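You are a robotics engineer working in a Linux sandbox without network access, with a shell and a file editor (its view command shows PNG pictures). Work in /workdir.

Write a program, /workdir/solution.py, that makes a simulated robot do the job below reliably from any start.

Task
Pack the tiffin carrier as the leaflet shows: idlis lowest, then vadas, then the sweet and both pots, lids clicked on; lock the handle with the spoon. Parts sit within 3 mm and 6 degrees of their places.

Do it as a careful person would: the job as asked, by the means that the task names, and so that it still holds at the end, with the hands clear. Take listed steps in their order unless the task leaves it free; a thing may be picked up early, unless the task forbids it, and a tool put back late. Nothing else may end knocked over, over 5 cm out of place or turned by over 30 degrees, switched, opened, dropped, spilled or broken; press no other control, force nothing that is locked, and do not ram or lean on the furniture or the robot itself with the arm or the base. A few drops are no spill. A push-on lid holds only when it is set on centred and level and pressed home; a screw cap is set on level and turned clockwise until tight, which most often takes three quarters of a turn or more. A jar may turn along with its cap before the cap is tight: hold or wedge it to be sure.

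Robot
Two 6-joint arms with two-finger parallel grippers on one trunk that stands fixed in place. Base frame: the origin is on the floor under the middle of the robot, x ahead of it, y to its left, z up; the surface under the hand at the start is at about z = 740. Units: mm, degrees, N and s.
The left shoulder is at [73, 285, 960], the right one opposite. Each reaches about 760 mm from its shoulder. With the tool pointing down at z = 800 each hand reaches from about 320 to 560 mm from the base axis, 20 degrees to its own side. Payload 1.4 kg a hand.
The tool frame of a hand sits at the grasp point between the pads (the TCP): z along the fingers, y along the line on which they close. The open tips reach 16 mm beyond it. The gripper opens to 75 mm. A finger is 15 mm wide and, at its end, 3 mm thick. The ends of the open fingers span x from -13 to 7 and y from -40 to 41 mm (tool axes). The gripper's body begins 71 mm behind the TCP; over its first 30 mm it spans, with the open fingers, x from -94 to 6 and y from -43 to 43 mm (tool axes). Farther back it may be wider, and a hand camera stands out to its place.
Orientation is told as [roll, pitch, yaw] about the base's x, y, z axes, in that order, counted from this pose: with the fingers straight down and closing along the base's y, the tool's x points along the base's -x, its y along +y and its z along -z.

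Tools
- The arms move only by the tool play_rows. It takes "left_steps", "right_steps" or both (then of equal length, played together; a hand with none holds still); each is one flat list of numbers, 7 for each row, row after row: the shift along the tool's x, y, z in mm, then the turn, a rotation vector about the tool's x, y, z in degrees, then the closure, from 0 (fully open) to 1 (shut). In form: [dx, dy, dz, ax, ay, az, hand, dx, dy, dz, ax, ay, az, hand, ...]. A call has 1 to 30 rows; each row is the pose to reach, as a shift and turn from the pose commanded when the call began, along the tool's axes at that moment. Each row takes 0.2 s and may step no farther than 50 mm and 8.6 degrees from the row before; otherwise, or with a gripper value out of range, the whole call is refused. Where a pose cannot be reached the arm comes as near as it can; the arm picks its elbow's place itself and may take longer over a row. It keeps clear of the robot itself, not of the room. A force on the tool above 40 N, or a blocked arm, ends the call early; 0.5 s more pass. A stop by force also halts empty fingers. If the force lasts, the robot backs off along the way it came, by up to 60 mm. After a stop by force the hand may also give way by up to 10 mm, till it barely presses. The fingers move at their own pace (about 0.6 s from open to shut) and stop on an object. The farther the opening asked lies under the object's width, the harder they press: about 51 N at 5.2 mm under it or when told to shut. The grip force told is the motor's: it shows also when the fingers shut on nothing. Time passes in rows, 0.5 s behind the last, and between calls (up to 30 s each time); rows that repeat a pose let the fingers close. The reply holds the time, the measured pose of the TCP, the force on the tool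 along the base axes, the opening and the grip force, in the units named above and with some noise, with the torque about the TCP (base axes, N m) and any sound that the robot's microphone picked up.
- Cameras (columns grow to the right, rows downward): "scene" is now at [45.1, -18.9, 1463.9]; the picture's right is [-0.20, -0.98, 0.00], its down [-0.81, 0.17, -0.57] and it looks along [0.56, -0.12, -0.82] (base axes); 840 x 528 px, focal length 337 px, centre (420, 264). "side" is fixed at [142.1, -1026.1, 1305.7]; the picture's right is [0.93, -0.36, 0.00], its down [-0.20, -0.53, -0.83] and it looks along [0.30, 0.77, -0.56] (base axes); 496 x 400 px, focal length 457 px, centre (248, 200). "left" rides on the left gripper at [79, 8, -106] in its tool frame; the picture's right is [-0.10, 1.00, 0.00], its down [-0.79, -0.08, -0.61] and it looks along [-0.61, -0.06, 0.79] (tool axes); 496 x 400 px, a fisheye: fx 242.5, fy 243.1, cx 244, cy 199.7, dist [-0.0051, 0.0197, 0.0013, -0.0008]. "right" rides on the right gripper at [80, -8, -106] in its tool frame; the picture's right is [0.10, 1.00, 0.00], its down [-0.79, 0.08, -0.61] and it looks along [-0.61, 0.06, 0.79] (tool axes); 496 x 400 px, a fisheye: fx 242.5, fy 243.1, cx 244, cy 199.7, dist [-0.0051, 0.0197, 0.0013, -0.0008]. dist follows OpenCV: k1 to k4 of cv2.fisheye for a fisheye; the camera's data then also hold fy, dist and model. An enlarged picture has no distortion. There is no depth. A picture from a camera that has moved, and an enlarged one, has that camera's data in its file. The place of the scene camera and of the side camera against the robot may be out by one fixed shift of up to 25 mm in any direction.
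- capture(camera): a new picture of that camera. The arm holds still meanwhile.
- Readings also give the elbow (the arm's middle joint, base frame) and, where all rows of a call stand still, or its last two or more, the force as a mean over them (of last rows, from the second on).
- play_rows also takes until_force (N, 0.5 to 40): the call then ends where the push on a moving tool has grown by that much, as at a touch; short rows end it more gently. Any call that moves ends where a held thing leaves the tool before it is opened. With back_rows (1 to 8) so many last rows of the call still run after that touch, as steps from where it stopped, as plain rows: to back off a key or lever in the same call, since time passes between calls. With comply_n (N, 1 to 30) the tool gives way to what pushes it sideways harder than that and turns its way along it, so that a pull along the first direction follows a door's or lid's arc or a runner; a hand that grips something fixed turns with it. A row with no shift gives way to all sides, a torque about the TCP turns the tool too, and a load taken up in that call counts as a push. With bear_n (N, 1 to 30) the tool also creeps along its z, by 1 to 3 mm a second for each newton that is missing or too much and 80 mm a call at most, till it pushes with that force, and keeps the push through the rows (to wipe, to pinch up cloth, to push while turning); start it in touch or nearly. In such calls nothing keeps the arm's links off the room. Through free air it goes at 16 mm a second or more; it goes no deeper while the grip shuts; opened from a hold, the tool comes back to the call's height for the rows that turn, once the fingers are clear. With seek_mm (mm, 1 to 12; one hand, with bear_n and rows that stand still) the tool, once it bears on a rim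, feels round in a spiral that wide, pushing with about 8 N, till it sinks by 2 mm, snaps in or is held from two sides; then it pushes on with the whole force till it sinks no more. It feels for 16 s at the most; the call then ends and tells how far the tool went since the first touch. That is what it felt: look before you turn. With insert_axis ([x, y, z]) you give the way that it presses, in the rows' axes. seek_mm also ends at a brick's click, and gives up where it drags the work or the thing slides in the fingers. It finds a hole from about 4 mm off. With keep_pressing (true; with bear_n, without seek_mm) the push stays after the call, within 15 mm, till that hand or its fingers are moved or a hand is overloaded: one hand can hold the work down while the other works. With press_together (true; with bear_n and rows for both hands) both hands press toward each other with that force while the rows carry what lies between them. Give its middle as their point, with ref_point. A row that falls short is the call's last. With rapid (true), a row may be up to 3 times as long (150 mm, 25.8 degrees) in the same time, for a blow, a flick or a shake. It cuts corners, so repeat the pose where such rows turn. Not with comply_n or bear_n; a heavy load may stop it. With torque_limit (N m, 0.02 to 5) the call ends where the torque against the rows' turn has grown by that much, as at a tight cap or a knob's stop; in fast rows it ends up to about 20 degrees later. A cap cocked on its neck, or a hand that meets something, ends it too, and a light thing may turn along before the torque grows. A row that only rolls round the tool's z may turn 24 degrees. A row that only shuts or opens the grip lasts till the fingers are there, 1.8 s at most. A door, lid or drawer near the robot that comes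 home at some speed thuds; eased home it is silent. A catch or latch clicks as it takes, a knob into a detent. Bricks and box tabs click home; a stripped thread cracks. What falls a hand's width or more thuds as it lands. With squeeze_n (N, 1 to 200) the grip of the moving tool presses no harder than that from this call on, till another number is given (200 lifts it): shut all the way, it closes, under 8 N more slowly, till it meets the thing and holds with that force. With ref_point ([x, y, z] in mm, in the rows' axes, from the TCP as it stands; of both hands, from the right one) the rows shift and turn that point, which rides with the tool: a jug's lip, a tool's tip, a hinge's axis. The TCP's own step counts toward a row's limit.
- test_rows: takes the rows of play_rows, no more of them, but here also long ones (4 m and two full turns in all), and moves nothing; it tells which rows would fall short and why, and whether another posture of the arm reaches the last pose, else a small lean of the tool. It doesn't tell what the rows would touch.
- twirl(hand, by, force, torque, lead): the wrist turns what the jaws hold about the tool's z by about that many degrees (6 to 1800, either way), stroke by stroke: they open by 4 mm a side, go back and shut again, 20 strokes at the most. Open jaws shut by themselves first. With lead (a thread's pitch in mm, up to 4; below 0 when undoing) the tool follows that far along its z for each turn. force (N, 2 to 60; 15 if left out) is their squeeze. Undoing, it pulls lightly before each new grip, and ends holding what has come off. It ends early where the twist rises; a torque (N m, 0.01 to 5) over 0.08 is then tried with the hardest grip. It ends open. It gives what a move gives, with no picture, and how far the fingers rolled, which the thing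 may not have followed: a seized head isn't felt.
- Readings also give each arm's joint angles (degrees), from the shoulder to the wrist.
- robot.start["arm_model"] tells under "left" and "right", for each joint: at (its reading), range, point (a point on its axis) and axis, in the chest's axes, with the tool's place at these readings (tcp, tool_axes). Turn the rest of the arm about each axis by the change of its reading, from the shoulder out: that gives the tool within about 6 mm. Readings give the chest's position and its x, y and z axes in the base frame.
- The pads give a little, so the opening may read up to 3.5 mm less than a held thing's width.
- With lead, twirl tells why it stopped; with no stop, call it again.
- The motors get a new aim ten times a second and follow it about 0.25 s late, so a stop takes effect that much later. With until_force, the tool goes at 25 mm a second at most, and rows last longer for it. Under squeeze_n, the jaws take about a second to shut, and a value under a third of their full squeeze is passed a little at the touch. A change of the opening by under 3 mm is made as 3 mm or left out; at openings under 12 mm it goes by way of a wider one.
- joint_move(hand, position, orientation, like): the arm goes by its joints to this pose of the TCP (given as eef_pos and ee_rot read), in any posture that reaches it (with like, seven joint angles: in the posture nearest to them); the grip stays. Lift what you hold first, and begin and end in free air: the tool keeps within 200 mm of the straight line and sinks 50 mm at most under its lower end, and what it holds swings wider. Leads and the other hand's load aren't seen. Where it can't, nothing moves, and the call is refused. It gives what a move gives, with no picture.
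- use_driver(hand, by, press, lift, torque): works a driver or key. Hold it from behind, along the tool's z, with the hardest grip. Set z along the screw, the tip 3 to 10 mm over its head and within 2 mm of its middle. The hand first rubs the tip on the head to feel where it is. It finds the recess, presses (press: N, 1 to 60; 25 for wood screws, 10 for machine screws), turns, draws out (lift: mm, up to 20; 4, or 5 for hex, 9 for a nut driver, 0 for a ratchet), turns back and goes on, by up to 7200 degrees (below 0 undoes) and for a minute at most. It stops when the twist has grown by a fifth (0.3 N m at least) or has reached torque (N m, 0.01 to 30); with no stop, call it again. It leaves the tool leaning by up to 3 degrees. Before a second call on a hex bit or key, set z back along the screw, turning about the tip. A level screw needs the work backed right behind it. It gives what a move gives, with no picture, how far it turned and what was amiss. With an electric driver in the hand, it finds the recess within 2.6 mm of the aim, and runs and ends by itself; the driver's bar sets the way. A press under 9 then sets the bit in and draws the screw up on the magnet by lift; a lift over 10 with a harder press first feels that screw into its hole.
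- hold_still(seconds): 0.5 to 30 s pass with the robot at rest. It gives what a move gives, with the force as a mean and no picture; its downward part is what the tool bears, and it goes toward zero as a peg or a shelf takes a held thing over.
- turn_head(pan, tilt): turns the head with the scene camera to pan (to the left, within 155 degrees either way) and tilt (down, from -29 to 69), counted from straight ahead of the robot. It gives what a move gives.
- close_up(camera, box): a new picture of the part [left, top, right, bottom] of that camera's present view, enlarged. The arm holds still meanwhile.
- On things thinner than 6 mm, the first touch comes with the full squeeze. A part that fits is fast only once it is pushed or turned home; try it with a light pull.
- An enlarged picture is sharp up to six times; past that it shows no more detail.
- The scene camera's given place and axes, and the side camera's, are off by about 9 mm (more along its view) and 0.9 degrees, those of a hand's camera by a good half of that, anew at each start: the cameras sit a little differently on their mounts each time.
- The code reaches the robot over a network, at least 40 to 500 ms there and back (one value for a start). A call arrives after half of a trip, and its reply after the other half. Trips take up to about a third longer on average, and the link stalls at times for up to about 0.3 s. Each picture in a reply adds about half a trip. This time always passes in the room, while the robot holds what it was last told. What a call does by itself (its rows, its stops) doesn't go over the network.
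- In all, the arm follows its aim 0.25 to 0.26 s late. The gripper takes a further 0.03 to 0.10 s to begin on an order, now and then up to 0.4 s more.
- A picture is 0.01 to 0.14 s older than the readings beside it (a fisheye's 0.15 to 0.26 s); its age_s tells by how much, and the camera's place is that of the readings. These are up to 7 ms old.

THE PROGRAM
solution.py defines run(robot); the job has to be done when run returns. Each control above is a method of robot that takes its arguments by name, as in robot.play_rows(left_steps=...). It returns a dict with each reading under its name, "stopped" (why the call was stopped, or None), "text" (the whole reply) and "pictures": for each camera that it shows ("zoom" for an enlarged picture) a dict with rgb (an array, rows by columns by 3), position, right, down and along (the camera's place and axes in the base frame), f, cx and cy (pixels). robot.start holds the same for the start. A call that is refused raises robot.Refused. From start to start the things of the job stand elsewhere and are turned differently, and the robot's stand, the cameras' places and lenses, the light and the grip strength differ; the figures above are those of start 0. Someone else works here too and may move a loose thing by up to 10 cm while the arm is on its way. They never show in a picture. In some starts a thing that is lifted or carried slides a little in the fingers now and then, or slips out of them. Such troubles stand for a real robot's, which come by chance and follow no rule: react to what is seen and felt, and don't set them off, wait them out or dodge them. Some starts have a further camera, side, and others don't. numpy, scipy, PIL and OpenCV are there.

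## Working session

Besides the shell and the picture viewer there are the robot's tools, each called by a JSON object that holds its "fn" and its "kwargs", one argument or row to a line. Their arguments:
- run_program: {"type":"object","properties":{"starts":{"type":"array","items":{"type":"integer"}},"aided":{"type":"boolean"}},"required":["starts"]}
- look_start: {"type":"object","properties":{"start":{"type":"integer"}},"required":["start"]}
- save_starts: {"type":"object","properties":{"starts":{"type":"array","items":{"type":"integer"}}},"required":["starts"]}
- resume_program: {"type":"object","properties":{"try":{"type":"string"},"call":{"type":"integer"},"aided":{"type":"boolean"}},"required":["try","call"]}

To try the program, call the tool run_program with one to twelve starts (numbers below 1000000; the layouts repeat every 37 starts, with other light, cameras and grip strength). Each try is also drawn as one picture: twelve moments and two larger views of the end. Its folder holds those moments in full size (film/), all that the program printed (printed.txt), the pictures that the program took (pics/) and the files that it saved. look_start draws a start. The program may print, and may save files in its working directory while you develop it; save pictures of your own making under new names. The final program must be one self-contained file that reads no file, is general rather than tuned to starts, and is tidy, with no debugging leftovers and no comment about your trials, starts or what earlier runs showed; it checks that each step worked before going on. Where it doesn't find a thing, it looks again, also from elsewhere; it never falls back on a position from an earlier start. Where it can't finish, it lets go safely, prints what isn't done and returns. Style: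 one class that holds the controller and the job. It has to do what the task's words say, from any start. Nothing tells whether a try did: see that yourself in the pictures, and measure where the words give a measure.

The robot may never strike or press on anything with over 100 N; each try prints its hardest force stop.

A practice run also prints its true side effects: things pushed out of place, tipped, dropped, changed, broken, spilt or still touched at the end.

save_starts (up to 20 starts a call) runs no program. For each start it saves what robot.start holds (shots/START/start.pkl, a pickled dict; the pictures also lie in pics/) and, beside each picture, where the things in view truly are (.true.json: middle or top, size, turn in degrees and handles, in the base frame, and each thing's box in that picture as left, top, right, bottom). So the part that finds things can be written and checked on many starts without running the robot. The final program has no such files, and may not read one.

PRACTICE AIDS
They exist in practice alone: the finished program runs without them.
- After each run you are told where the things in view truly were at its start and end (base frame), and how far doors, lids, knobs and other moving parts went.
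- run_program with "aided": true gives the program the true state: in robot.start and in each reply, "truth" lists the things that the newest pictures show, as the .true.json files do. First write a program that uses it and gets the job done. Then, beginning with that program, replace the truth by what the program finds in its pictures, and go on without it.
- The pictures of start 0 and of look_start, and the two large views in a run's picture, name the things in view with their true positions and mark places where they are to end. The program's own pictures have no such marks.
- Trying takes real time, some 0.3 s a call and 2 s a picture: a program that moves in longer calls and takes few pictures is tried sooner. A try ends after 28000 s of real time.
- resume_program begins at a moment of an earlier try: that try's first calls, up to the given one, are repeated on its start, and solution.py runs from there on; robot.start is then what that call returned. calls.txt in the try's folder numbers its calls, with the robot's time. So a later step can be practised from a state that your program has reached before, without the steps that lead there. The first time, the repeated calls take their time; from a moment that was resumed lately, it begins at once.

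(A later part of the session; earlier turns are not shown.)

```bash
cd /workdir; cat src/i_carry.py src/b_shapes.py
```

```text
    # ------------------------------------------------------------ choosing grips and places

    def hover(self, thing, grip):
        """How far above a grip the fingertips are well clear of the thing."""
        return min(thing.shape.height, 60 + grip[2, 3]) - moved(grip, [0, 0, 15])[2] + 24

    def opening(self, thing):
        """How wide the fingers go round a thing; in a tin there is little room."""
        return thing.shape.width + 7 if thing.parent is not None and thing.shape.pinch else thing.shape.opening

    def best_of(self, hand, thing, grip, poses, points, rises, gap):
        """Of these poses of a thing, the one in which a grip has most room: that room and the pose."""
        best = (-5.0, None)
        for T in sorted(poses, key=lambda T: abs(wrap(heading(-(T @ grip)[:, 0]) - heading(T[:3, 3] - SHOULDER[hand])))):
            own = moved(T, thing.shape.skin[::3]) if thing.shape.height > 45 else None
            room = self.room_along(hand, [raised(T @ grip, rises[0])], gap, points, own, best[0])
            if room > best[0]:
                room = min(room, self.room_along(hand, [raised(T @ grip, rise) for rise in rises[1:]], gap, points,
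                                                 None, best[0]))
            if room > best[0]:
                best = (room, T)
            if room > 14:
                break
        return best

    def ways_to_take(self, thing, ways, at=None):
        """Rates hands and grips for a thing as it lies, or as it would lie at another pose."""
        at = thing.pose if at is None else at
        points, rated = self.things_skin([thing], at[:3, 3]), []
        for way in ways:
            rise = self.hover(thing, way.grip)
            room, T = self.best_of(way.hand, thing, way.grip, [at @ S for S in turns_of(thing.shape)],
                                   points, (0, rise, rise / 2), self.opening(thing))
            if T is not None:
                rated.append(SimpleNamespace(**{**vars(way), "take_room": room, "symmetry": inverse(at) @ T}))
        return rated

    def ways_to_put(self, thing, ways, place, rise):
        """Rates hands and grips for setting a thing down at a place, coming from this high above; the best first."""
        points, rated = self.things_skin([thing], place[:3, 3]), []
        for way in ways:
            room, T = self.best_of(way.hand, thing, way.grip, [place @ S for S in turns_of(thing.shape)],
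                                   points, (0, rise, rise / 3, 2 * rise / 3), thing.shape.width + 6)
            if T is not None:
                rated.append(SimpleNamespace(**{**vars(way), "put_room": room, "place": T}))
        return sorted(rated, key=lambda way: -way.put_room)

    def tuned(self, thing, way, rise):
        """Searches round a way of setting down a round thing for the turn, lean and pad point with most room."""
        pinch, place, points = thing.shape.pinch, way.place, self.things_skin([thing], way.place[:3, 3])
        here = np.r_[0, to_polar(way.grip)[4:], 0]
        low, high = [-40, -10, -pinch.side, -pinch.play], [40, 50, pinch.side, pinch.play]
        for scale in (1, 1, 1, 0.5, 0.5):
            for trial in np.unique(np.clip(here + scale * np.array(list(product(
                    (-5, 0, 5), (-4, 0, 4), (-2, 0, 2), (-2, 0, 2)))), low, high), axis=0):
                T, grip = place @ pose(yaw=trial[0]), pinch.grip(*trial[1:])
                room = self.room_along(way.hand, [raised(T @ grip, rise * share) for share in (0, 1, 0.33, 0.67)],
                                       thing.shape.width + 6, points, floor=way.put_room + 0.1)
                if room > way.put_room + 0.1:
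                    here, way = trial, SimpleNamespace(hand=way.hand, grip=grip, place=T, put_room=room)
        return way

    @staticmethod
    def merit(way):
        """Room counts most; then an upright hand, whose camera sees more."""
        return (min(way.take_room, 8) + min(way.put_room, 12) + 0.1 * min(way.take_room, way.put_room, 20)
                - 0.03 * abs(lean(way.grip) - 160))

    @staticmethod
    def all_ways(grips, hands=HANDS):
        return [SimpleNamespace(hand=hand, grip=grip) for hand in hands for grip in grips]

    def keep_free(self):
        """Circles on the table that must stay free round the frame: its own, and that of the leaning hand."""
        spot = self.frame_place
        return [] if spot is None else [(spot[:3, 3], 66.0), (moved(spot, [0, -135, 0]), 35.0)]

    def spots(self, thing):
        """Free places on the table for a thing, those with most room round them and nearest to it first."""
        shape, options = thing.shape, []
        space = self.view.space([other for other in self.things if other is not thing and other not in self.disregarded])
        spine = np.outer(np.linspace(-1, 1, 7), [shape.footprint[:, 0].max() - shape.breadth, 0, 0])
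        zones = [] if thing is self.frame else self.keep_free() + self.reserved
        for x, y in product(range(240, 660, 20), range(-600, 440, 20)):
            for yaw in range(0, shape.period or 1, 30) if space([x, y])[0] > shape.breadth + 14 else ():
                T = pose((x, y, TABLE), yaw=yaw)
                room = min([space(moved(T, spine)).min()] + [
                    np.linalg.norm((moved(T, spine) - centre)[:, :2], axis=1).min() - radius
                    for centre, radius in zones]) - shape.breadth
                if room > 14:
                    options.append((min(room, 45) - 0.08 * np.linalg.norm(T[:3, 3] - thing.position), T))
        return [T for _, T in sorted(options, key=lambda option: -option[0])]

    def way_to_table(self, thing, ways, wanted=()):
        """One of these ways, with a free spot for the thing from which one of the wanted ways can take it; or None.

        Where the fingers reach below the thing, it is let go that much above the table.
        """
        drop = np.clip(0.6 - max(moved(way.grip, gripper_corners(thing.shape.width))[:, 2].min() for way in ways), 0, 15)
        for spot in self.spots(thing):
            if wanted and not any(way.take_room > 8 for way in self.ways_to_take(thing, wanted[:4], spot)):
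                continue
            way = max(self.ways_to_put(thing, ways, raised(spot, drop), 40), key=self.merit, default=None)
            if way is not None and way.put_room > 8:
                return way
        return None

    def clear_spot(self, thing, ways, wanted):
        """Moves as few small things as need be, so that there is such a spot."""
        small = [other for other in self.loose("pot", "cap", "laddoo", "handle") if other is not thing]
        self.disregarded |= set(small)
        way = self.way_to_table(thing, ways, wanted)
        for other in small if way else ():
            self.disregarded.remove(other)
            despite = self.way_to_table(thing, ways, wanted)
            if despite is None:
                self.disregarded.add(other)
            way = despite or way
        in_way = [other for other in small if other in self.disregarded]
        self.disregarded -= set(small)
        if way is None:
            raise Trouble(f"no free spot for the {thing.kind}")
        self.reserved = [(way.place[:3, 3], thing.shape.radius + 25)]
        try:
            for other in in_way:
                self.move_aside(other)
        finally:
            self.reserved = []

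    def move_aside(self, thing, wanted=()):
        """Moves a thing to a free spot, from which one of the wanted ways can take it."""
        ways = sorted(self.ways_to_take(thing, self.all_ways(thing.shape.grips)), key=lambda way: -way.take_room)
        if not ways or ways[0].take_room < 3:
            self.pull_nearer(thing)
            return
        ways = [way for way in ways if way.take_room >= min(10, 0.7 * ways[0].take_room)]
        ways = ways[::1 + len(ways) // 10]
        way = self.way_to_table(thing, ways, wanted)
        if way is None and self.reserved:
            raise Trouble(f"no free spot for the {thing.kind}")
        if way is None:
            self.clear_spot(thing, ways, wanted)
        elif self.take(thing, way):
            self.put_on_table(way.hand, way.place)

    def fetch(self, thing, place, rise, hands=HANDS, grips=None):
        """Takes a thing up in a grip that suits its place, by way of the table if need be.

        Returns the hand, and the turn against its place with which the thing is to be set down.
        """
        tried = []
        for _ in range(7):
            spot = place()
            ways = self.ways_to_put(thing, self.all_ways(grips or thing.shape.grips, hands), spot, rise)
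            if ways and thing.shape.pinch and ways[0].put_room < 9:
                firsts = ways[:2] + [way for way in ways[2:] if way.hand != ways[0].hand][:2] + ways[2:8:3]
                ways = sorted(ways + [self.tuned(thing, way, rise) for way in firsts], key=lambda way: -way.put_room)
            if not ways or ways[0].put_room < 1:
                raise Trouble(f"no grip suits the {thing.kind}'s place")
            ways = [way for way in ways if way.put_room >= min(9, 0.75 * ways[0].put_room)]
            tool = lambda way: thing.pose @ way.symmetry @ way.grip
            way = max(self.ways_to_take(thing, ways), default=None,
                      key=lambda way: self.merit(way) - 3 * sum(strayed(tool(way), T) < 8 for T in tried))
            if way is None or way.take_room < (3 if thing.parent is None else 1):
                self.move_aside(thing, ways)
                continue
            tried.append(tool(way))
            if self.take(thing, way):
                return way.hand, inverse(spot) @ way.place
        raise Trouble(f"could not take up the {thing.kind}")

    # ------------------------------------------------------------ taking and putting

    def shut_on(self, hand, thing):
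        """Shuts the fingers on a thing; returns whether they hold it."""
        arm, shape = self.arms[hand], thing.shape
        if shape.squeeze > SOFT:
            self.set_gap(hand, 0, squeeze_n=shape.squeeze)
            return shape.least_gap < arm.gap < shape.width + 5
        # A squeeze limit is passed at the touch; an opening just under the food's width is not.
        for under in np.arange(1.2, 8, 0.8):
            self.set_gap(hand, shape.width - under, squeeze_n=200)
            if self.reply[hand + "_finger_force"] > 1.6:
                return arm.gap < shape.width + 2
            self.set_gap(hand, shape.width + 3.5)
        return False

    def sure_of(self, hand, thing):
        """Looks whether a thing that the hand has come to is still there; if not, finds it anew."""
        if self.look_at(hand, thing, 0.3 if thing is self.confirmed else 0.42) or thing.parent is not None:
            return True
        self.find_again(thing)
        self.confirmed = thing
        return False

    def grasp(self, thing, way):
        """Grips a thing; returns False, knowing anew where it lies, if that did not work."""
        hand, arm = way.hand, self.arms[way.hand]
        self.make_way(hand)
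        self.world.rename(thing, way.symmetry)
        planned, rise = thing.pose @ way.grip, self.hover(thing, way.grip)
        goal = lambda height: raised(thing.pose @ way.grip, height)
        self.set_gap(hand, self.opening(thing))
        self.travel(hand, goal(rise))
        if not self.sure_of(hand, thing) or strayed(goal(0), planned) > 14:
            return False
        self.reach(hand, goal(rise), within=6)
        if self.reach(hand, goal(20), within=2.5) < 6:
            self.look_at(hand, thing)
        if self.reach(hand, goal(20), within=4) > 6 or self.reach(hand, goal(0), 1.2 if thing.shape.pinch else 1.8, step=5) > 4.5:
            raise Trouble(f"something is in the way of the fingers at the {thing.kind}")
        if not self.shut_on(hand, thing):
            self.set_gap(hand, self.opening(thing))
            self.glide(hand, raised(arm.pose, rise))
            self.world.loosen(thing, [6, 6, 0.2, 0.1, 0.1, 6])
            return False
        self.world.attach(thing, arm)
        self.held[hand], self.grips[hand], self.bare_lead[hand] = thing, way.grip, self.lead[hand]
        self.world.loosen(thing, [1.2, 1.2, 0.6, 1.5, 1.5, 1.5])
        self.world.constrain(arm, thing, way.grip, [self.FREE, 0.5] + [self.FREE] * 4)
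        return True

    def take(self, thing, way):
        if not self.grasp(thing, way):
            return False
        self.lift_clear(way.hand)
        self.look_at_load(way.hand)
        return True

    def lift_clear(self, hand):
        """Draws the hand straight up; a load between the uprights until it is above what it was set on."""
        arm, load, height = self.arms[hand], self.held[hand], 30.0
        if load not in (None, self.frame) and np.linalg.norm((load.position - self.frame.position)[:2]) < 60:
            top = TABLE + UPRIGHT_TOP if load.shape.radius > 50 else self.tins[-1].position[2] + TIN_HEIGHT
            height = max(top + 15 - load.position[2], 5)
        self.glide(hand, raised(arm.pose, height), step=6)

    def look_at_load(self, hand):
        """Measures how a thing sits in the fingers, unless the camera has a tin's rim edge-on."""
        thing = self.held[hand]
        if thing.kind != "tin" or lean(thing.local) > 143:
            self.world.loosen(thing, [0.5] * 6)
            self.look_at(hand, thing)

    def tool_for(self, hand, place):
        """Where the tool has to be for its load to be at a place."""
        return place @ inverse(self.held[hand].local)

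    def release(self, hand, rise, extra=6.0):
        """Opens the fingers a little and draws the hand straight up."""
        arm, width = self.arms[hand], self.held[hand].shape.width
        self.let_go(hand)
        self.set_gap(hand, max(arm.gap, width) + extra)
        start = arm.pose
        self.play(hand, [raised(start, height) for height in np.r_[2:13:3, 18:rise:8, rise]])

    def put_on_table(self, hand, place):
        thing = self.held[hand]
        self.travel(hand, raised(self.tool_for(hand, place), 35))
        self.look_at_load(hand)
        self.reach(hand, raised(self.tool_for(hand, place), 7), within=2)
        self.glide(hand, raised(self.tool_for(hand, place), -2.5), step=2)
        self.release(hand, self.hover(thing, inverse(thing.local)), 14)
        self.world.loosen(thing, [2, 2, 3, 3, 3, 2])
        self.stand(thing)
        if not self.look_at(hand, thing):
            self.find_again(thing)

    def pull_nearer(self, thing):
        """Drags a thing that is too far to be gripped toward the nearer shoulder, with the shut fingers laid on it."""
        if thing.kind not in PULLS or thing.parent is not None:
            raise Trouble(f"the {thing.kind} is out of reach")
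        radius, height, overhang, press = PULLS[thing.kind]
        hand = min(HANDS, key=lambda hand: np.linalg.norm(thing.position - SHOULDER[hand]))
        outward, points = heading(thing.position - SHOULDER[hand]), self.things_skin([thing], thing.position)
        space, options = self.view.space([other for other in self.things if other is not thing]), []
        section = box((-5.4, 6.5), (-3, 3), (15 - overhang,))

        def touch(way, R):
            corners = section @ R.T
            return pose(thing.position + radius * way + height * UP - np.r_[corners[:, :2].mean(0), corners[:, 2].min()], R)

        for off, length in product(range(-45, 46, 15), (20, 35, 55, 80)):
            way = -along(outward + off)
            if space(thing.position + np.outer(np.linspace(10, length, 8), way)).min() < thing.shape.breadth + 5:
                continue
            for tilt, roll in product(range(40, 77, 4), (0, 90, -90)):
                R = aimed(outward, tilt) @ turn(2, roll)
                stroke = [shifted(touch(way, R), far * way + up * UP) for far in (0, length) for up in (35, 0)]
                room = self.room_along(hand, stroke, 0, points, floor=2)
                if room > 2:
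                    gain = min(length, 2 * thing.shape.radius - 10) * np.cos(off * DEG) - 0.1 * length
                    options.append((gain + 3 * min(room, 12) - 0.2 * abs(off) - 0.1 * abs(roll) - 0.1 * tilt, way, length, R))
        if not options:
            raise Trouble(f"the {thing.kind} is out of reach")
        _, way, length, R = max(options, key=lambda option: option[0])
        self.note("pull", thing.kind, hand, length, wrap(heading(-way) - outward), lean(pose(UP, R)), R[2, 1])
        self.make_way(hand)
        self.set_gap(hand, 0, squeeze_n=10)
        planned = touch(way, R)
        self.travel(hand, raised(planned, 35))
        if not self.sure_of(hand, thing) or strayed(touch(way, R), planned) > 14:
            return
        self.reach(hand, raised(touch(way, R), 10), within=2)
        start = raised(touch(way, R), -press)
        self.glide(hand, start, step=2)
        self.note("pull touch", self.arms[hand].position - touch(way, R)[:3, 3], self.reply[hand + "_wrist_force"])
        self.play(hand, [shifted(start, far * way) for far in np.arange(4, length + 1, 4)])
        self.note("pulled", self.arms[hand].position - touch(way, R)[:3, 3], self.reply[hand + "_wrist_force"])
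        self.glide(hand, raised(self.arms[hand].pose, 40), step=6)
        self.world.rename(thing, pose(inverse(thing.pose)[:3, :3] @ (length * way)))
        self.world.loosen(thing, [8, 8, 0, 0, 0, 6])
        if not self.look_at(hand, thing):
            self.find_again(thing)


# ---------------------------------------------------------------- shapes
# A part's origin lies under its middle. Its outline is what the cameras match: fixed edges, and
# convex "bodies" whose silhouette depends on the view. Its solids are what hides and collides.

PLANES = 22
# Colour directions in which a thing stands out against what lies round it.
BRIGHT, DARK, BLUE, BROWN, YELLOW, RED, GREY, EITHER = np.array([
    (0.1, 0.4, 0.5), (-0.6, -0.3, -0.1), (-0.6, 0.0, 0.6), (0.55, -0.33, -0.9), (0.5, 0.6, -0.6),
    (0.3, -0.6, -0.3), (0.4, -0.1, 0.6), (0.0, 0.0, 0.0)])


def circle(radius, z, count=40, centre=(0, 0), stretch=1.0):
    angles = np.arange(count) * 2 * np.pi / count
    return np.c_[centre[0] + stretch * radius * np.cos(angles), centre[1] + radius * np.sin(angles),
                 np.full(count, float(z))]


def lathe(profile, count=40):
    return np.vstack([circle(radius, z, count) for radius, z in profile])


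def cushion(radius, height, shoulder):
    """Profile of a round cake; shoulder is the share of the radius that curves."""
    angles = np.linspace(-1, 1, 13) * np.pi / 2
    return list(zip(radius * (1 - shoulder + shoulder * np.cos(angles)), height / 2 * (1 + np.sin(angles))))


def box(xs, ys, zs):
    return np.array(list(product(xs, ys, zs)), float)


def rectangle(x0, x1, y0, y1, z):
    return np.array([[x0, y0, z], [x1, y0, z], [x1, y1, z], [x0, y1, z]], float)


def face(corners, tone=BRIGHT, normal=UP, hole=False, skip=(), weight=1.0):
    """Edges round a flat convex face, as rows: start, end, outward, facing, tone, weight."""
    corners = np.asarray(corners, float)
    ends = np.roll(corners, -1, axis=0)
    outward = unit(np.cross(ends - corners, normal))
    outward *= np.sign(((corners - corners.mean(0)) * outward).sum(1))[:, None] * (-1 if hole else 1)
    rows = np.c_[corners, ends, outward, np.tile(np.r_[normal, tone, weight], (len(corners), 1))]
    return np.delete(rows, list(skip), axis=0)


def half_turned(rows):
    """Points or edges, turned by half a turn about z."""
    signs = np.r_[np.tile([-1, -1, 1], 4), 1, 1, 1, 1]
    return rows * signs[:rows.shape[1]]


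def both_ends(items):
    return items + [half_turned(item) for item in items]


def wall(inner, outer, z0, z1, count=20):
    rings = [circle(r, z, count) for r in (inner, outer) for z in (z0, z1)]
    return [np.array([ring[(i + k) % count] for ring in rings for k in (0, 1)]) for i in range(count)]


def planes_of(corners):
    """A convex solid as a fixed number of half-spaces."""
    return np.resize(np.unique(ConvexHull(corners).equations.round(3), axis=0), (PLANES, 4))


def skin_of(corners, step=4.0):
    """Points all over a convex solid's surface."""
    points = []
    for a, b, c in corners[ConvexHull(corners).simplices]:
        n = int(max(np.linalg.norm(b - a), np.linalg.norm(c - a), np.linalg.norm(c - b)) / step) + 1
        u, v = np.tril_indices(n + 1)
        points.append(a + np.outer(u - v, b - a) / n + np.outer(v, c - a) / n)
    points = np.vstack([corners] + points)
    return points[np.unique((points / (0.6 * step)).round(), axis=0, return_index=True)[1]]


def moved_planes(T, planes):
    normals = planes[..., :3] @ T[:3, :3].T
    return np.concatenate([normals, (planes[..., 3] - normals @ T[:3, 3])[..., None]], -1)


# ---------------------------------------------------------------- the gripper, in the tool's axes
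# One finger is given with its pad at y = 0; the other is its mirror image.

FINGER_SECTIONS = [box((back, 6.5), (0, thick), (z,)) for z, back, thick in (
    (15, -5.4, 2.8), (-11.6, -28.8, 7.6), (-26, -41, 13.6), (-40, -57, 19.5), (-50, -95, 22.5), (-68, -95, 24))]
FINGER = [np.vstack(pair) for pair in zip(FINGER_SECTIONS, FINGER_SECTIONS[1:])]
PALM = [box((-94, 6), (-43, 43), (-68, -84)), box((-94, -72), (-20, 20), (-83, -105)),
        np.vstack([circle(29, z, 12, (-44, 0)) for z in (-83, -205)])]
CAMERA_ARM = [box((-16, 75), (-12, 12), (-125, -108)), box((68, 106), (-22, 22), (-136, -98))]
FINGER_PLANES, PALM_PLANES = (np.array([planes_of(solid) for solid in solids]) for solids in (FINGER, PALM))
MIRROR = np.array([1, -1, 1])


def gripper_planes(gap):
    finger = moved_planes(pose((0, gap / 2, 0)), FINGER_PLANES)
    return np.concatenate([finger, finger * np.r_[MIRROR, 1], PALM_PLANES])


def gripper_corners(gap):
    finger = np.vstack(FINGER_SECTIONS) + [0, gap / 2, 0]
    return np.vstack([finger, finger * MIRROR] + PALM + CAMERA_ARM)


def finger_outline(gap):
    """The edges of the fingers that their own camera sees sharply."""
    tip, knee, root = [5.25, 2.79, 14.04], [5.31, 7.64, -13.2], [5.19, 22.3, -48.17]
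    pad, corner, back = [4.47, 0.25, 14.84], [-8.26, -0.28, 11.44], [-42.4, 1.54, -26.94]
    rows = np.array([np.r_[a, b, outward, 0, 0, 0, DARK, 1] for a, b, outward in (
        (tip, knee, (0, 1, 0)), (knee, root, (0, 1, 0)), (pad, corner, (0, -1, 0)), (corner, back, (0, -1, 0)),
        (tip, pad, UP))])
    rows[:, [1, 4]] += gap / 2
    return SimpleNamespace(edges=np.vstack([rows, rows * np.r_[np.tile(MIRROR, 4), 1, 1, 1, 1]]), bodies=[],
                           growth=0.1, off_tone=0.0)


class DistanceField:
    """How far points are from a set of convex solids, up to a range."""
    RANGE = 40.0

    def __init__(self, solids, step):
        corners = np.vstack(solids)
        self.low, self.high, self.step = corners.min(0) - self.RANGE, corners.max(0) + self.RANGE, step
        grid = np.stack(np.meshgrid(*map(np.arange, self.low, self.high + step, [step] * 3), indexing="ij"), -1)
        planes = np.array([planes_of(solid) for solid in solids])
        flat = np.array([(planes[..., :3] @ layer.reshape(-1, 3).T + planes[..., 3:]).max(1).min(0)
                         for layer in grid]).reshape(grid.shape[:3])
        self.values = np.where(flat > 0, np.maximum(flat, (ndimage.distance_transform_edt(flat > 0) - 1) * step), flat)

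    def nearest(self, points):
        points = points[((points > self.low) & (points < self.high)).all(1)]
        return ndimage.map_coordinates(self.values, ((points - self.low) / self.step).T, order=1).min(initial=self.RANGE)


GRIPPER_SKIN = np.vstack([skin_of(solid, 12) for solid in PALM + CAMERA_ARM + [
    np.vstack(FINGER_SECTIONS[::3]) * [1, side, 1] + [0, side * FULL_GAP / 4, 0] for side in (-1, 1)]])
BALL = unit([point for point in box(*[np.linspace(-1, 1, 5)] * 3) if np.abs(point).max() == 1])
FINGERTIP = (3.5, 15)  # x and z of the point with which shut fingers press
```

```bash
cd /workdir; cat src/c_parts.py; sed -n 100,191p src/a_geometry.py; cat dev/go.py
```

```text
# ---------------------------------------------------------------- the parts of the carrier and the things round it

TABLE = 740.0
TIN_HEIGHT, TIN_PITCH, TIN_FLOOR, BASE_FLOOR = 52.0, 46.0, 6.0, 4.0
UPRIGHT_X, UPRIGHT_TOP = 61.0, 186.0
CAP_SEAT, LID_SEAT, HANDLE_SEAT, SPOON_SEAT = 22.7, 142.0, 166.0, 168.5
SOFT = 6.0  # newtons that food may be squeezed with
SPOON_HOME, SPOON_TIP, SPOON_NECK = 18.6, 97.0, -53.0
# Places in a tin, whose x runs from upright to upright.
BACK, FRONT_LEFT, FRONT_RIGHT = np.array([[0, 30, TIN_FLOOR], [-26, -15, TIN_FLOOR], [26, -15, TIN_FLOOR]])


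def marked(colour, height, *patches, yaws=(0,), ignored=(), inland=12):
    """What a thing shows from above: patches of a colour at a height, to be tried at these turns."""
    return SimpleNamespace(colour=colour, height=height, patches=patches, yaws=yaws, ignored=ignored, inland=inland)


def part(solids, mark, count=1, period=0, edges=(), bodies=(), skin=None, grips=(), width=0.0, opening=0.0,
         least_gap=None, squeeze=40.0, growth=0.35, off_tone=0.0, pinch=None):
    """period: degrees after which it looks the same (0: round). width, opening and squeeze belong to its grips."""
    corners = np.vstack(solids)
    if pinch is not None:
        grips = [pinch.grip(tilt, side, 0) for tilt in (0, 10, 18, 26, 32, 38, 44, 50, 54)
                 for side in range(-pinch.side, pinch.side + 1, 4)]
    skin = np.vstack([skin_of(solid) for solid in solids]) if skin is None else skin
    return SimpleNamespace(
        planes=np.array([planes_of(solid) for solid in solids]), mark=mark, count=count, period=period,
        edges=np.vstack(list(edges) + [np.zeros((0, 16))]), bodies=bodies, skin=skin, grips=list(grips),
        width=width, least_gap=width - 7 if least_gap is None else least_gap, opening=opening,
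        squeeze=squeeze, growth=growth, off_tone=off_tone, pinch=pinch, height=corners[:, 2].max(),
        radius=np.hypot(*corners[:, :2].T).max(), breadth=corners[:, 1].max(),
        spun=period and len(mark.yaws) == 1,
        footprint=corners[ConvexHull(corners[:, :2]).vertices] * [1, 1, 0])


def grip(point, pad, yaw, tilt, side=0.0):
    """The tool's pose that brings the pads' point (x, z) to a point of a part."""
    R = aimed(yaw, tilt, side)
    return pose(point - R @ [pad[0], 0, pad[1]], R)


def pinched(height, pad, play, side=0):
    """How a round thing is held: at a height, by a point of the pads give or take, and how far askew at most."""
    return SimpleNamespace(play=play, side=side,
                           grip=lambda tilt, askew, off: grip(height * UP, (pad[0] + off, pad[1]), 0, tilt, askew))


def frame_shape():
    inner, outer, half, head, shoulder = UPRIGHT_X - 1.35, UPRIGHT_X + 1.35, 8.6, 4.9, 179.4
    upright = np.vstack([box((inner, outer), (-half, half), (8, shoulder)), box((inner, outer), (-head, head), (UPRIGHT_TOP,))])
    top = [face(rectangle(inner, outer, -head, head, UPRIGHT_TOP), skip=[0, 2], weight=3)]
    for sign, x in ((-1, inner), (1, outer)):
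        slope = [[inner, sign * head, UPRIGHT_TOP], [outer, sign * head, UPRIGHT_TOP],
                 [outer, sign * half, shoulder], [inner, sign * half, shoulder]]
        eye = [[x, -5.1, 170.7], [x, 5.1, 170.7], [x, 5.1, 177.1], [x, -5.1, 177.1]]
        top += [face(slope, EITHER, unit([0, sign * (UPRIGHT_TOP - shoulder), half - head]), skip=[0, 2], weight=2),
                face(eye, EITHER, np.array([sign, 0, 0]), weight=2)]
    return part(both_ends([upright]) + [lathe([(62, 0), (62, 2)], 20)], marked("steel", 4, circle(61, 0)), period=180,
                edges=[face(circle(62.6, 3.6))] + both_ends(top), bodies=[(b, EITHER, 0.4) for b in both_ends([upright])],
                skin=np.vstack([skin_of(b) for b in both_ends([upright])] + [circle(62.6, 4, 60)]),
                grips=[grip(np.array([UPRIGHT_X, 0, 165]), (-3, 2), yaw, tilt)
                       for yaw in (90, -90, 0, 180) for tilt in (0, 15, 30, 42, 54)],
                width=17, least_gap=-1, opening=42)


def tin_shape():
    lugs = both_ends([box((57, 67), (y - 1.5, y + 1.5), (30, 43)) for y in (-11.35, 11.35)])
    tops = both_ends([face(rectangle(60, 67.2, y - 1.6, y + 1.6, 43), skip=[3], weight=2) for y in (-11.35, 11.35)])
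    rings = [circle(56.7, z, 110 if z > 50 else 60) for z in (TIN_HEIGHT, 45, 38, 30, 22, 15, 8)]
    return part(wall(56.5, 57, 0, 50) + [lathe([(56, 0), (56, TIN_FLOOR - 1.5)], 20)], marked("steel", TIN_HEIGHT, circle(56, 0)),
                count=3, period=180, edges=tops + [face(circle(55.6, 51.7, 60), hole=True, weight=0.6)],
                bodies=[(lathe([(57.75, 49.6), (57.45, TIN_HEIGHT)]), BRIGHT, 1)], off_tone=0.35,
                skin=np.vstack(rings + [skin_of(lug, 6) for lug in lugs]),
                grips=[grip(57 * along(at) + TIN_HEIGHT * UP, (-8, -7), at + way, tilt)
                       for at in (40, 55, 70, 80, 90, 100, 110, 125, 140) for way in (90, -90)
                       for tilt in (0, 12, 22, 32, 42, 52, 60)],
                width=3, least_gap=-1, opening=26)


def handle_shape():
    bar = lathe([(6.1, -45.7), (7.1, -44.2), (7.1, 44.2), (6.1, 45.7)], 16)[:, ::-1] + 42 * UP
    slot = face(rectangle(UPRIGHT_X - 2.5, UPRIGHT_X + 2.5, -9.4, 9.4, 4.6), hole=True, weight=2)
    return part([box((-69, 69), (-13.7, 13.7), (0, 3)), lathe([(7, -46), (7, 46)], 12)[:, ::-1] + 42 * UP],
                marked("black", 42, rectangle(-44, 44, -6, 6, 0), yaws=range(0, 180, 5)), period=180,
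                edges=[face(rectangle(-69.1, 69.1, -13.8, 13.8, 4.6))] + both_ends([slot]), bodies=[(bar, DARK, 0.7)],
                grips=[grip(42 * UP, (-2, 5), 0, tilt, side) for tilt in (0, 10, 20, 30, 40) for side in (0, -15, 15)],
                width=14, opening=40)


def spoon_shape():
    stem = np.array([[SPOON_NECK, -4.1], [91, -4.1], [SPOON_TIP, -2], [SPOON_TIP, 2], [91, 4.1], [SPOON_NECK, 4.1]])
    bowl = np.vstack([circle(15 * np.cos(a), 5.9 + 1.7 * np.sin(a), 32, (-74.8, 0), 22 / 15) for a in (-0.8, 0, 0.8)])
    return part([box((SPOON_NECK, SPOON_TIP), (-4, 4), (3, 5)), np.vstack([circle(14, z, 16, (-75, 0), 1.5) for z in (2, 5)])],
                marked("steel", 16, np.c_[stem, np.zeros(6)], circle(14, 0, 16, (-75, 0), 1.5), yaws=range(0, 360, 5)),
                period=360,
                edges=[face(np.c_[stem, np.full(6, 5.4)], skip=[5])], bodies=[(bowl, BRIGHT, 0.7)],
                grips=[grip(np.array([-25, 0, 3.5]), (1, 13), yaw, tilt) for yaw in (0, 180) for tilt in (0, 10, 20, 30)],
                width=8, opening=30)


def cake_shape(radius, height, shoulder, colour, tone, off_tone):
    return part([lathe([(radius - 3, 3), (radius - 3, height - 4)], 16)], marked(colour, height / 2, circle(radius - 3, 0)),
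                count=3, bodies=[(lathe(cushion(radius, height, shoulder)), tone, 1)],
                skin=lathe(cushion(radius, height, shoulder)[4::2], 32),
                pinch=pinched(11, (1.5, 12.5), 1.5, 8), width=47.2, opening=64, squeeze=SOFT, growth=0.4, off_tone=off_tone)


def leaflet_shape():
    sheet = np.vstack([box((0, 8), (-215, 215), (0,)), box((150, 200), (-215, 215), (0, 265))])
    foot = marked("steel", 0, rectangle(0, 50, -213, 213, 0), yaws=range(-60, 61, 4),
                  ignored=[rectangle(40, 90, -250, 250, 0)], inland=60)
    return part([sheet], foot, period=360, skin=skin_of(sheet, 14))


SHAPES = {
    "frame": frame_shape(), "tin": tin_shape(), "handle": handle_shape(), "spoon": spoon_shape(),
    "idli": cake_shape(23.8, 23, 0.54, "steel", BRIGHT, 0.85), "vada": cake_shape(23.8, 21, 0.48, "fried", BROWN, 0.5),
    "lid": part([lathe([(57, 0), (57, 6)], 20), lathe([(10, 6), (10, 23)], 12)], marked("steel", 8, circle(57, 0)),
                edges=[face(circle(58.3, 7.5)), face(circle(11.1, 23.7, 16), EITHER)],
                skin=np.vstack([circle(r, 7.5, int(r * 1.4)) for r in (58, 45, 32, 20)] + [lathe([(11, 15), (11, 24)], 16)]),
                pinch=pinched(16.5, (1, 11), 0), width=22, opening=48),
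    "pot": part([lathe([(20, 0), (20, 28)], 16)], marked("chutney", 26, circle(16, 0)), count=2,
                edges=[face(circle(21.3, 29.9)), face(circle(20, 29.9), GREY, hole=True)], growth=0.2, off_tone=0.7,
                bodies=[(lathe([(20.2, 0), (21, 1), (21, 28)]), EITHER, 0.6)], skin=lathe([(21, 10), (21, 20), (21, 30)], 32),
                pinch=pinched(23, (0, 10), 4.5), width=42, opening=60, squeeze=12),
    "cap": part([lathe([(22, 0), (22, 9)], 16)], marked("blue", 8, circle(21, 0)), count=2,
                bodies=[(lathe([(23.7, 0), (23.7, 9.7), (22.9, 10.5)]), BLUE, 1)],
                skin=np.vstack([lathe([(23.3, 1), (23.3, 10)], 32), circle(12, 10, 12)]),
                pinch=pinched(5.5, (1.5, 13), 3), width=46, opening=64, squeeze=8),
    "laddoo": part([lathe([(19, 3), (19, 27)], 16)], marked("orange", 26, circle(16, 0)),
                   bodies=[(lathe([(19.5, 14.5), (19.9, 19), (19.2, 25.5), (14.7, 30.5), (8, 35.5)]), YELLOW, 1),
                           (lathe([(17.5, 0), (23, 15.5)]), RED, 0.7)], off_tone=0.9,
                   skin=lathe([(21, 6), (23.5, 16), (19.5, 25), (10, 35)], 32),
                   pinch=pinched(16, (1, 10.5), 2.5), width=46.8, opening=64, squeeze=SOFT),
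    "tray": part([box((-88, 88), (-130, 130), (0, 2))], marked("green", 8, rectangle(-86, 86, -128, 128, 0), yaws=range(0, 180, 5)),
                 period=180,
                 skin=np.vstack([skin_of(box(xs, ys, (10, 11)), 8) for xs, ys in (
                     ((-88, -84), (-130, 130)), ((84, 88), (-130, 130)), ((-88, 88), (-130, -126)), ((-88, 88), (126, 130)))])),
    "rest": part([box((-62, 62), (-17, 17), (0, 5))], None, count=0),
    "leaflet": leaflet_shape(),
}
# Where shut fingers are laid on a thing to pull it: so far ahead of its middle and so high, their tips so far beyond
# that point, and aimed so far below it.
PULLS = {"tin": (51, TIN_HEIGHT, 15, 0), "lid": (38, 7.5, 0, 14), "frame": (30, 4, 0, 14), "cap": (4, 10.5, 0, 12),
         "pot": (-20, 30, 7, 8), "laddoo": (-7, 35.5, 6, 8)}
TOOL_DOWN = np.diag([-1.0, 1.0, -1.0])
FULL_GAP = 75.0
# Joints: swing, shoulder, elbow, wrist pitch, wrist side tilt, roll.
JOINT_LOW = np.array([-140.0, -88.0, FOREARM_BEND + 7, -80.0, -88.0, -118.0])
JOINT_HIGH = np.array([140.0, 118.0, 175.0, 80.0, 88.0, 118.0])
LEAD_LIMIT = np.array([5, 5, 8, 2, 2, 2])
SHAKE = np.outer([1, -0.8, 0.6, -0.45, 0.3, -0.15, 0], [0.4, 1.2, -0.8, 0.5, -0.5, 0.5])


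def arm_chain(q):
    """The tool's pose, a point on each joint's axis, and the axes."""
    out, side = along(q[0]), along(q[0] + 90)
    rises = np.array([90 - q[1], 90 + FOREARM_BEND - q[1] - q[2], 90 - q[1] - q[2] - q[3]]) * DEG
    points = [0 * out, SHOULDER_OUT * out]
    for length, rise in zip((UPPER_ARM, FOREARM, WRIST_LINK), rises):
        points.append(points[-1] + length * (np.cos(rise) * out + np.sin(rise) * UP))
    link = turn(2, q[0]) @ turn(1, q[1] + q[2] + q[3] - 180)
    R = link @ turn(0, q[4]) @ TOOL_DOWN @ turn(2, q[5])
    return (pose(points[-1] + R @ WRIST_TO_TCP, R), np.array(points + points[-1:]),
            np.array([UP, side, side, side, link[:, 0], R[:, 2]]))


def joints_for(T):
    """Joint angles for a tool pose; beyond reach the elbow's angle comes out below its range."""
    wrist = T[:3, 3] - T[:3, :3] @ WRIST_TO_TCP
    swing = heading(wrist)
    R = turn(2, -swing) @ T[:3, :3]
    tilt, side = np.arctan2(R[0, 2], -R[2, 2]) / DEG, np.arcsin(np.clip(R[1, 2], -1, 1)) / DEG
    roll = heading((turn(1, -tilt) @ turn(0, side) @ TOOL_DOWN).T @ R[:, 0])
    out = np.hypot(*wrist[:2]) - SHOULDER_OUT - WRIST_LINK * np.sin(tilt * DEG)
    up = wrist[2] + WRIST_LINK * np.cos(tilt * DEG)
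    cosine = (out ** 2 + up ** 2 - UPPER_ARM ** 2 - FOREARM ** 2) / (2 * UPPER_ARM * FOREARM)
    bend = np.arccos(np.clip(cosine, -1, 1))
    shoulder = 90 - (np.arctan2(up, out) + np.arctan2(
        FOREARM * np.sin(bend), UPPER_ARM + FOREARM * np.cos(bend))) / DEG
    elbow = bend / DEG + FOREARM_BEND
    return np.array([swing, shoulder, elbow, 180 - tilt - shoulder - elbow, side, roll])


def joint_margin(q):
    return min((q - JOINT_LOW).min(), (JOINT_HIGH - q).min())


def aimed(yaw, tilt, side=0.0):
    """Tool axes: the fingers tilted from straight down toward the heading yaw, and sideways."""
    return turn(2, yaw) @ turn(1, -tilt) @ turn(0, side) @ TOOL_DOWN


def to_polar(T):
    """A tool pose as azimuth, radius, height, yaw against the azimuth, tilt and side tilt."""
    R, azimuth = T[:3, :3] @ TOOL_DOWN, heading(T[:3, 3])
    return np.array([azimuth, np.hypot(*T[:2, 3]), T[2, 3], wrap(heading(R[:, 0]) - azimuth),
                     np.arcsin(R[2, 0]) / DEG, np.arctan2(R[2, 1], R[2, 2]) / DEG])


def from_polar(v):
    return pose(v[1] * along(v[0]) + v[2] * UP, aimed(v[0] + v[3], v[4], v[5]))


def steps_between(A, B, shift, angle):
    """How many steps of at most this shift and angle lead from one pose to another."""
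    way = to_vector(inverse(A) @ B)
    return int(np.ceil(max(np.linalg.norm(way[:3]) / shift, np.linalg.norm(way[3:]) / angle, 1e-3)))


def blend(A, B, share):
    way = to_vector(inverse(A) @ B)
    return A @ from_vector(share * way)


# ---------------------------------------------------------------- cameras

def camera_pose(picture):
    return trued(pose(picture["position"], np.c_[picture["right"], picture["down"], picture["along"]]))


def project(lens, points):
    """Pixels of points given in the camera's axes."""
    p = np.atleast_2d(points)
    if lens.get("model") == "fisheye":
        radius = np.maximum(np.hypot(p[:, 0], p[:, 1]), 1e-9)
        angle = np.arctan2(radius, p[:, 2])
        scale = angle * np.polyval(np.r_[lens["dist"][::-1], 1], angle ** 2) / radius
    else:
        scale = 1 / np.maximum(p[:, 2], 1e-3)
    return p[:, :2] * scale[:, None] * [lens["f"], lens.get("fy", lens["f"])] + [lens["cx"], lens["cy"]]


def sample(image, pixels):
    """Bilinear look-up at an (n, m, 2) array of pixel positions."""
    return cv2.remap(image, (pixels - 0.5).astype(np.float32), None, cv2.INTER_LINEAR,
                     borderMode=cv2.BORDER_REPLICATE)
# usage: go.py [RUN K] [until=N] [extra=code file]
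import sys,pickle,glob
a=[x for x in sys.argv[1:] if '=' not in x]; kw=dict(x.split('=') for x in sys.argv[1:] if '=' in x)
res=None
if a:
    d=sorted(glob.glob(f'/workdir/runs/{a[0]}*'))[0].split('/')[-1]; res=f'{d}/ck{a[1]}.pkl'
    import re
    for l in open(f'/workdir/runs/{d}/log.txt'):
        m=re.match(r'(STEP %s .*call|END call) (\d+)'%a[1],l)
        if m: print('resume',d,'call',m.group(2)); break
ex=open('/workdir/dev/'+kw['extra']).read() if 'extra' in kw else 'extra=None'
open('/workdir/solution.py','w').write(f"exec(open('/workdir/dev/debug.py').read())\n{ex}\ndef run(robot): debug_run(robot,{res!r},{kw.get('until',99)},extra,{kw.get('tries',5)},[{kw.get('nofood','')}],[{kw.get('foodonly','')}],[{kw.get('nopots','')}])\n")
```

```bash
cd /workdir; cat dev/debug.py; sed -n 1,25p src/a_geometry.py | head -5; sed -n 88,100p src/a_geometry.py; sed -n 120,170p runs/027_start1/calls.txt | cut -c1-220
```

```text
exec(open('/workdir/dev/core.py').read())
import traceback, builtins
_log=[None]
def print(*a,**k):
    if _log[0] is None: builtins.print(*a,**k)
    else: k.pop('file',None); k['flush']=True; builtins.print(*a,file=_log[0],**k)
_TI=Trouble.__init__
def _ti(s,*a):
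    _TI(s,*a)
    if _log[0] is not None: print('   TROUBLE',a[0],'@','/'.join(f.name for f in traceback.extract_stack()[-7:-1]))
Trouble.__init__=_ti
_match=match; LAST=[None,0]
def match(*a,**k):
    LAST[0]=_match(*a,**k); LAST[1]+=1; return LAST[0]
class Counter:
    """counts calls, keeps the newest truth"""
    def __init__(s,robot,n=0): s.r=robot; s.n=n; s.start=robot.start; s.Refused=robot.Refused; s.truth=robot.start.get('truth'); s.t=0; s.pics=0
    def __getattr__(s,name):
        f=getattr(s.r,name)
        def g(**k):
            s.n+=1
            r=f(**k)
            if r.get('truth'): s.truth=r['truth']
            s.t=r.get('time',s.t)
            if r.get('stopped'): print(f'   #{s.n} STOPPED {name}:',r['stopped'])
            for line in r.get('text','').split('\n'):
                if any(w in line.lower() for w in ('sound','click','snap','thud','heard','left the','slip','slid')): print(f'   #{s.n} TEXT',line[:300])
            return r
        return g
def fmt(a,p=1): return '['+' '.join(f'{x:.{p}f}' for x in np.ravel(a))+']'
class Debug(TiffinPacker):
    def name(s,b):
        if b.kind is None: return 'fingers'
        return b.kind+str([t for t in s.things if t.kind==b.kind].index(b))
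    def picture(s,camera,*a,**k):
        lens=super().picture(camera,*a,**k); lens['n']=s.robot.n; lens['over']=np.clip(lens['rgb'].astype(float),0,255).astype(np.uint8).copy(); return lens
    def measure(s,camera,lens,body,shape,screens,*a,**k):
        LAST[0]=None; sp=np.sqrt(np.diag(s.world.spread(body,s.cameras[camera])))
        Tc=inverse(s.cameras[camera].pose)@body.pose; pr=s.world.spread(body,s.cameras[camera]); LAST[1]=0
        r=super().measure(camera,lens,body,shape,screens,*a,**k); f=r or LAST[0]
        if f is not None and body.kind:
            os.makedirs('dbg',exist_ok=True); fn=f"dbg/{lens['n']}.pkl"
            with open(fn,'ab') as fh:
                if fh.tell()==0: pickle.dump({**{k:v for k,v in lens.items() if k not in('rgb','image','over')},'png':cv2.imencode('.png',lens['rgb'])[1]},fh)
                pickle.dump(dict(kind=body.kind,T=Tc,prior=pr,screens=np.float32(screens),after=inverse(s.cameras[camera].pose)@body.pose,ok=r is not None,camera=camera),fh)
        if f is not None:
            print(f"      ~{lens['n']} {camera[0]} {s.name(body)} {'ok' if r else 'REJ'}{LAST[1]} sc {f.score:.2f} sh {f.line.share:.2f} su {f.surprise:.0f} ch {fmt(f.change)} pr {fmt(sp[:3])}")
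            if 'over' in lens:
                draw(lens['over'],f,r is not None); os.makedirs('dbg',exist_ok=True)
                Image.fromarray(lens['over']).save(f"dbg/{lens['n']}.jpg",quality=90)
        return r
    def note(s,*a):
        print(f'   #{s.robot.n} NOTE',*[fmt(x,2) if isinstance(x,np.ndarray) else (f'{x:.2f}' if isinstance(x,float) else x) for x in a],flush=True)
    def send(s,hand,aims,options,alarms=0):
        n=s.robot.n; r=super().send(hand,aims,options,alarms)
        with open('moves.pkl','ab') as f: pickle.dump(dict(n=s.robot.n,calls=s.robot.n-n,hand=hand,aims=np.array([joints_for(shifted(a,-SHOULDER[hand])) for a in aims]),read=s.arms[hand].read.copy(),cmd=joints_for(shifted(s.command[hand],-SHOULDER[hand])),ok=r and not alarms,options=options,load=s.held[hand] and s.held[hand].kind,F=s.reply[hand+'_wrist_force'],joints=s.reply.get(hand+'_joint angles'),t=s.robot.t),f)
        return r
    def reach(s,hand,T,*a,**k):
        n=s.robot.n; m0=s.miss(hand,T); r=super().reach(hand,T,*a,**k)
        if s.robot.n>n: print(f'      #{s.robot.n} reach {hand} {m0:.1f}>{r:.1f} in {s.robot.n-n} off {fmt((T-s.arms[hand].pose)[:3,3])} lead {fmt(s.lead[hand])} F {fmt(s.reply[hand+"_wrist_force"])}')
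        return r
    def set_gap(s,hand,gap,**o):
        super().set_gap(hand,gap,**o); print(f"      #{s.robot.n} gap {hand} {gap:.0f} {o} -> {s.arms[hand].gap} F {s.reply[hand+'_finger_force']}")
    def take(s,thing,way):
        P=to_polar(way.grip); print(f"  #{s.robot.n} TAKE {s.name(thing)} {way.hand} tilt {P[4]:.0f} side {P[5]:.0f} room {way.take_room:.0f}/{way.put_room:.0f} at {fmt(thing.position,0)}",flush=True)
        r=super().take(thing,way); print(f"  #{s.robot.n} taken {r}"+(f" in hand off {fmt(to_vector(inverse(inverse(way.grip))@thing.local))}" if r else ''),flush=True); return r
    def travel(s,hand,goal,**k):
        n=s.robot.n; super().travel(hand,goal,**k); print(f"      #{s.robot.n} travel {hand} to {fmt(to_polar(shifted(goal,-SHOULDER[hand])),0)} miss {s.miss(hand,goal):.1f}")
    def report(s,rel=True):
        T=s.robot.truth or []
        f=[t for t in T if t['name']=='tiffin frame']
        for t in s.things:
            c=[x for x in T if KIND.get(x['name'])==t.kind]
            mid=moved(t.pose,[0,0,t.shape.height/2]); d=''
            if c:
                x=min(c,key=lambda x:np.linalg.norm(np.array(x['centre'])-mid)); e=mid-np.array(x['centre'])
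                if np.linalg.norm(e)<60: d=fmt(e)+(f" yaw {wrap(heading(t.pose[:,0])-x['yaw'],min(t.shape.period,180)):.1f}" if t.shape.period else '')
            print('     ',s.name(t),fmt(t.position),f'{heading(t.pose[:,0]):.0f}',d)
        for h in HANDS: print('     ',h,'offsets',fmt(s.arms[h].errors[:6]),'shoulder',fmt(to_vector(s.arms[h].parent.local)-np.r_[SHOULDER[h],0,0,0]),'cam',fmt(to_vector(inverse(s.mounts[h])@s.cameras[h].local)))
    def in_frame(s):
        T=s.robot.truth or []; f=[t for t in T if t['name']=='tiffin frame']
        if not f: return
        yaw=heading(s.frame.pose[:,0]); yaw+=wrap(f[0]['yaw']-yaw,180)
        F=inverse(pose(np.r_[f[0]['centre'][:2],TABLE],yaw=yaw))
        print('   TRUE in frame:',' '.join(f"{KIND.get(t['name'],t['name'])}{fmt(moved(F,t['centre']))}y{wrap(t['yaw']-yaw,180):.0f}t{t['tilt']:.0f}" for t in T if np.linalg.norm(moved(F,t['centre'])[:2])<70))
    def recover(s):
        s.nrec=getattr(s,'nrec',0)+1; print(f'  #{s.robot.n} RECOVER {s.nrec}'); pickle.dump((s.robot.n,-1,s),open(f'ckrec{s.nrec}.pkl','wb')); s.in_frame(); super().recover()
    def __getstate__(s):
        return {k:v for k,v in s.__dict__.items() if k not in ('robot','fields')}
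def _body_state(s): return {k:v for k,v in s.__dict__.items() if k!='shape'}
def _body_set(s,d): s.__dict__.update(d); s.shape=SHAPES.get(s.kind)
Body.__getstate__=_body_state; Body.__setstate__=_body_set
import types
_mod=types.ModuleType('tiffin_dev'); sys.modules['tiffin_dev']=_mod
for _c in (Body,Arm,Estimate,PlanView,Debug): _c.__module__='tiffin_dev'; setattr(_mod,_c.__name__,_c)
def load(path,robot=None):
    n,k,J=pickle.load(open(path,'rb')); J.fields=DistanceField(FINGER,1.5),DistanceField(PALM+CAMERA_ARM,3.0)
    for a in ('frame_place','current','fallen','confirmed'): J.__dict__.setdefault(a,None)
    for a in ('bare_lead','grips'): J.__dict__.setdefault(a,{})
    J.__dict__.setdefault('snapped',False); J.__dict__.setdefault('reserved',[]); J.__dict__.setdefault('disregarded',J.__dict__.get('buried'))
    if robot is not None: J.robot=Counter(robot,n)
    return k,J
def debug_run(robot,resume=None,until=99,extra=None,tries=5,nofood=(),foodonly=(),nopots=()):
    Debug.TRIES=tries; me=int(os.getcwd().split('start')[-1].split('_')[0])
    if me in foodonly: until=11
    _log[0]=open('log.txt','w')
    first,J=(0,Debug(Counter(robot))) if resume is None else load('/workdir/runs/'+resume,robot)
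    t0=time.time()
    try:
        for k,(name,step) in enumerate(J.steps()):
            if k<first or (me in nofood and k in (4,5,6,8,9,10)) or (me in nopots and k in (4,5,6,8,9,10,12,13,14,15,16)): continue
            pickle.dump((J.robot.n,k,J),open(f'ck{k}.pkl','wb'))
            if k>=until: break
            print(f'STEP {k} {name} call {J.robot.n} t {J.robot.t:.0f} real {time.time()-t0:.0f} cpu {time.process_time():.0f}',flush=True)
            if not J.attempt(name,step): raise RuntimeError('gave up at '+name)
            if k<2: J.report()
            else: J.in_frame()
        print(f'END call {J.robot.n} t {J.robot.t:.0f} real {time.time()-t0:.0f}')
        if extra: extra(J)
    except Exception as e:
        print(traceback.format_exc()); builtins.print('FAILED',repr(e)); pickle.dump((J.robot.n,-1,J),open('ckfail.pkl','wb'))
"""Packs a three-tier tiffin carrier with two arms, in the order of its leaflet."""
from functools import cache, partial
from itertools import pairwise, product
from types import SimpleNamespace



def lean(T):
    return np.arccos(np.clip(T[2, 2], -1, 1)) / DEG


# ---------------------------------------------------------------- an arm, counted from its shoulder

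HANDS = ("left", "right")
SHOULDER = {"left": np.array([60.0, 300.0, 960.0]), "right": np.array([60.0, -300.0, 960.0])}
SHOULDER_OUT, UPPER_ARM, FOREARM, WRIST_LINK, FOREARM_BEND = 20.0, 264.0, 252.25, 74.0, 13.76
WRIST_TO_TCP = np.array([44.0, 0.0, 166.3])
TOOL_DOWN = np.diag([-1.0, 1.0, -1.0])
120 275.1 s play_rows
121 276.9 s play_rows
122 280.1 s play_rows
123 282.8 s play_rows
124 285.2 s play_rows
125 287.5 s play_rows
126 288.8 s play_rows
127 290.2 s play_rows
128 292.5 s play_rows
129 292.8 s close_up
130 295.9 s play_rows
131 299.2 s play_rows
132 299.4 s close_up
133 304.7 s play_rows
134 309.9 s play_rows
135 310.1 s capture
136 311.9 s close_up
137 312.8 s close_up
138 313.7 s close_up
139 314.8 s close_up
140 315.8 s close_up
141 324.2 s play_rows
142 329.4 s play_rows
143 334.5 s play_rows
144 334.7 s close_up
145 340.2 s play_rows
146 345.4 s play_rows
147 345.6 s capture
148 347.4 s close_up
149 348.4 s close_up
150 349.4 s close_up
151 350.5 s close_up
152 351.6 s close_up
153 360.3 s play_rows
154 365.4 s play_rows
155 370.7 s play_rows
156 371.0 s close_up
157 374.2 s play_rows
158 376.3 s play_rows
159 379.4 s play_rows
160 383.4 s play_rows
161 383.6 s close_up
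162 387.1 s play_rows
163 389.1 s play_rows
164 390.8 s play_rows
165 392.8 s play_rows
166 401.6 s play_rows
167 406.9 s play_rows
168 407.1 s capture
169 408.6 s close_up
170 409.8 s close_up
```

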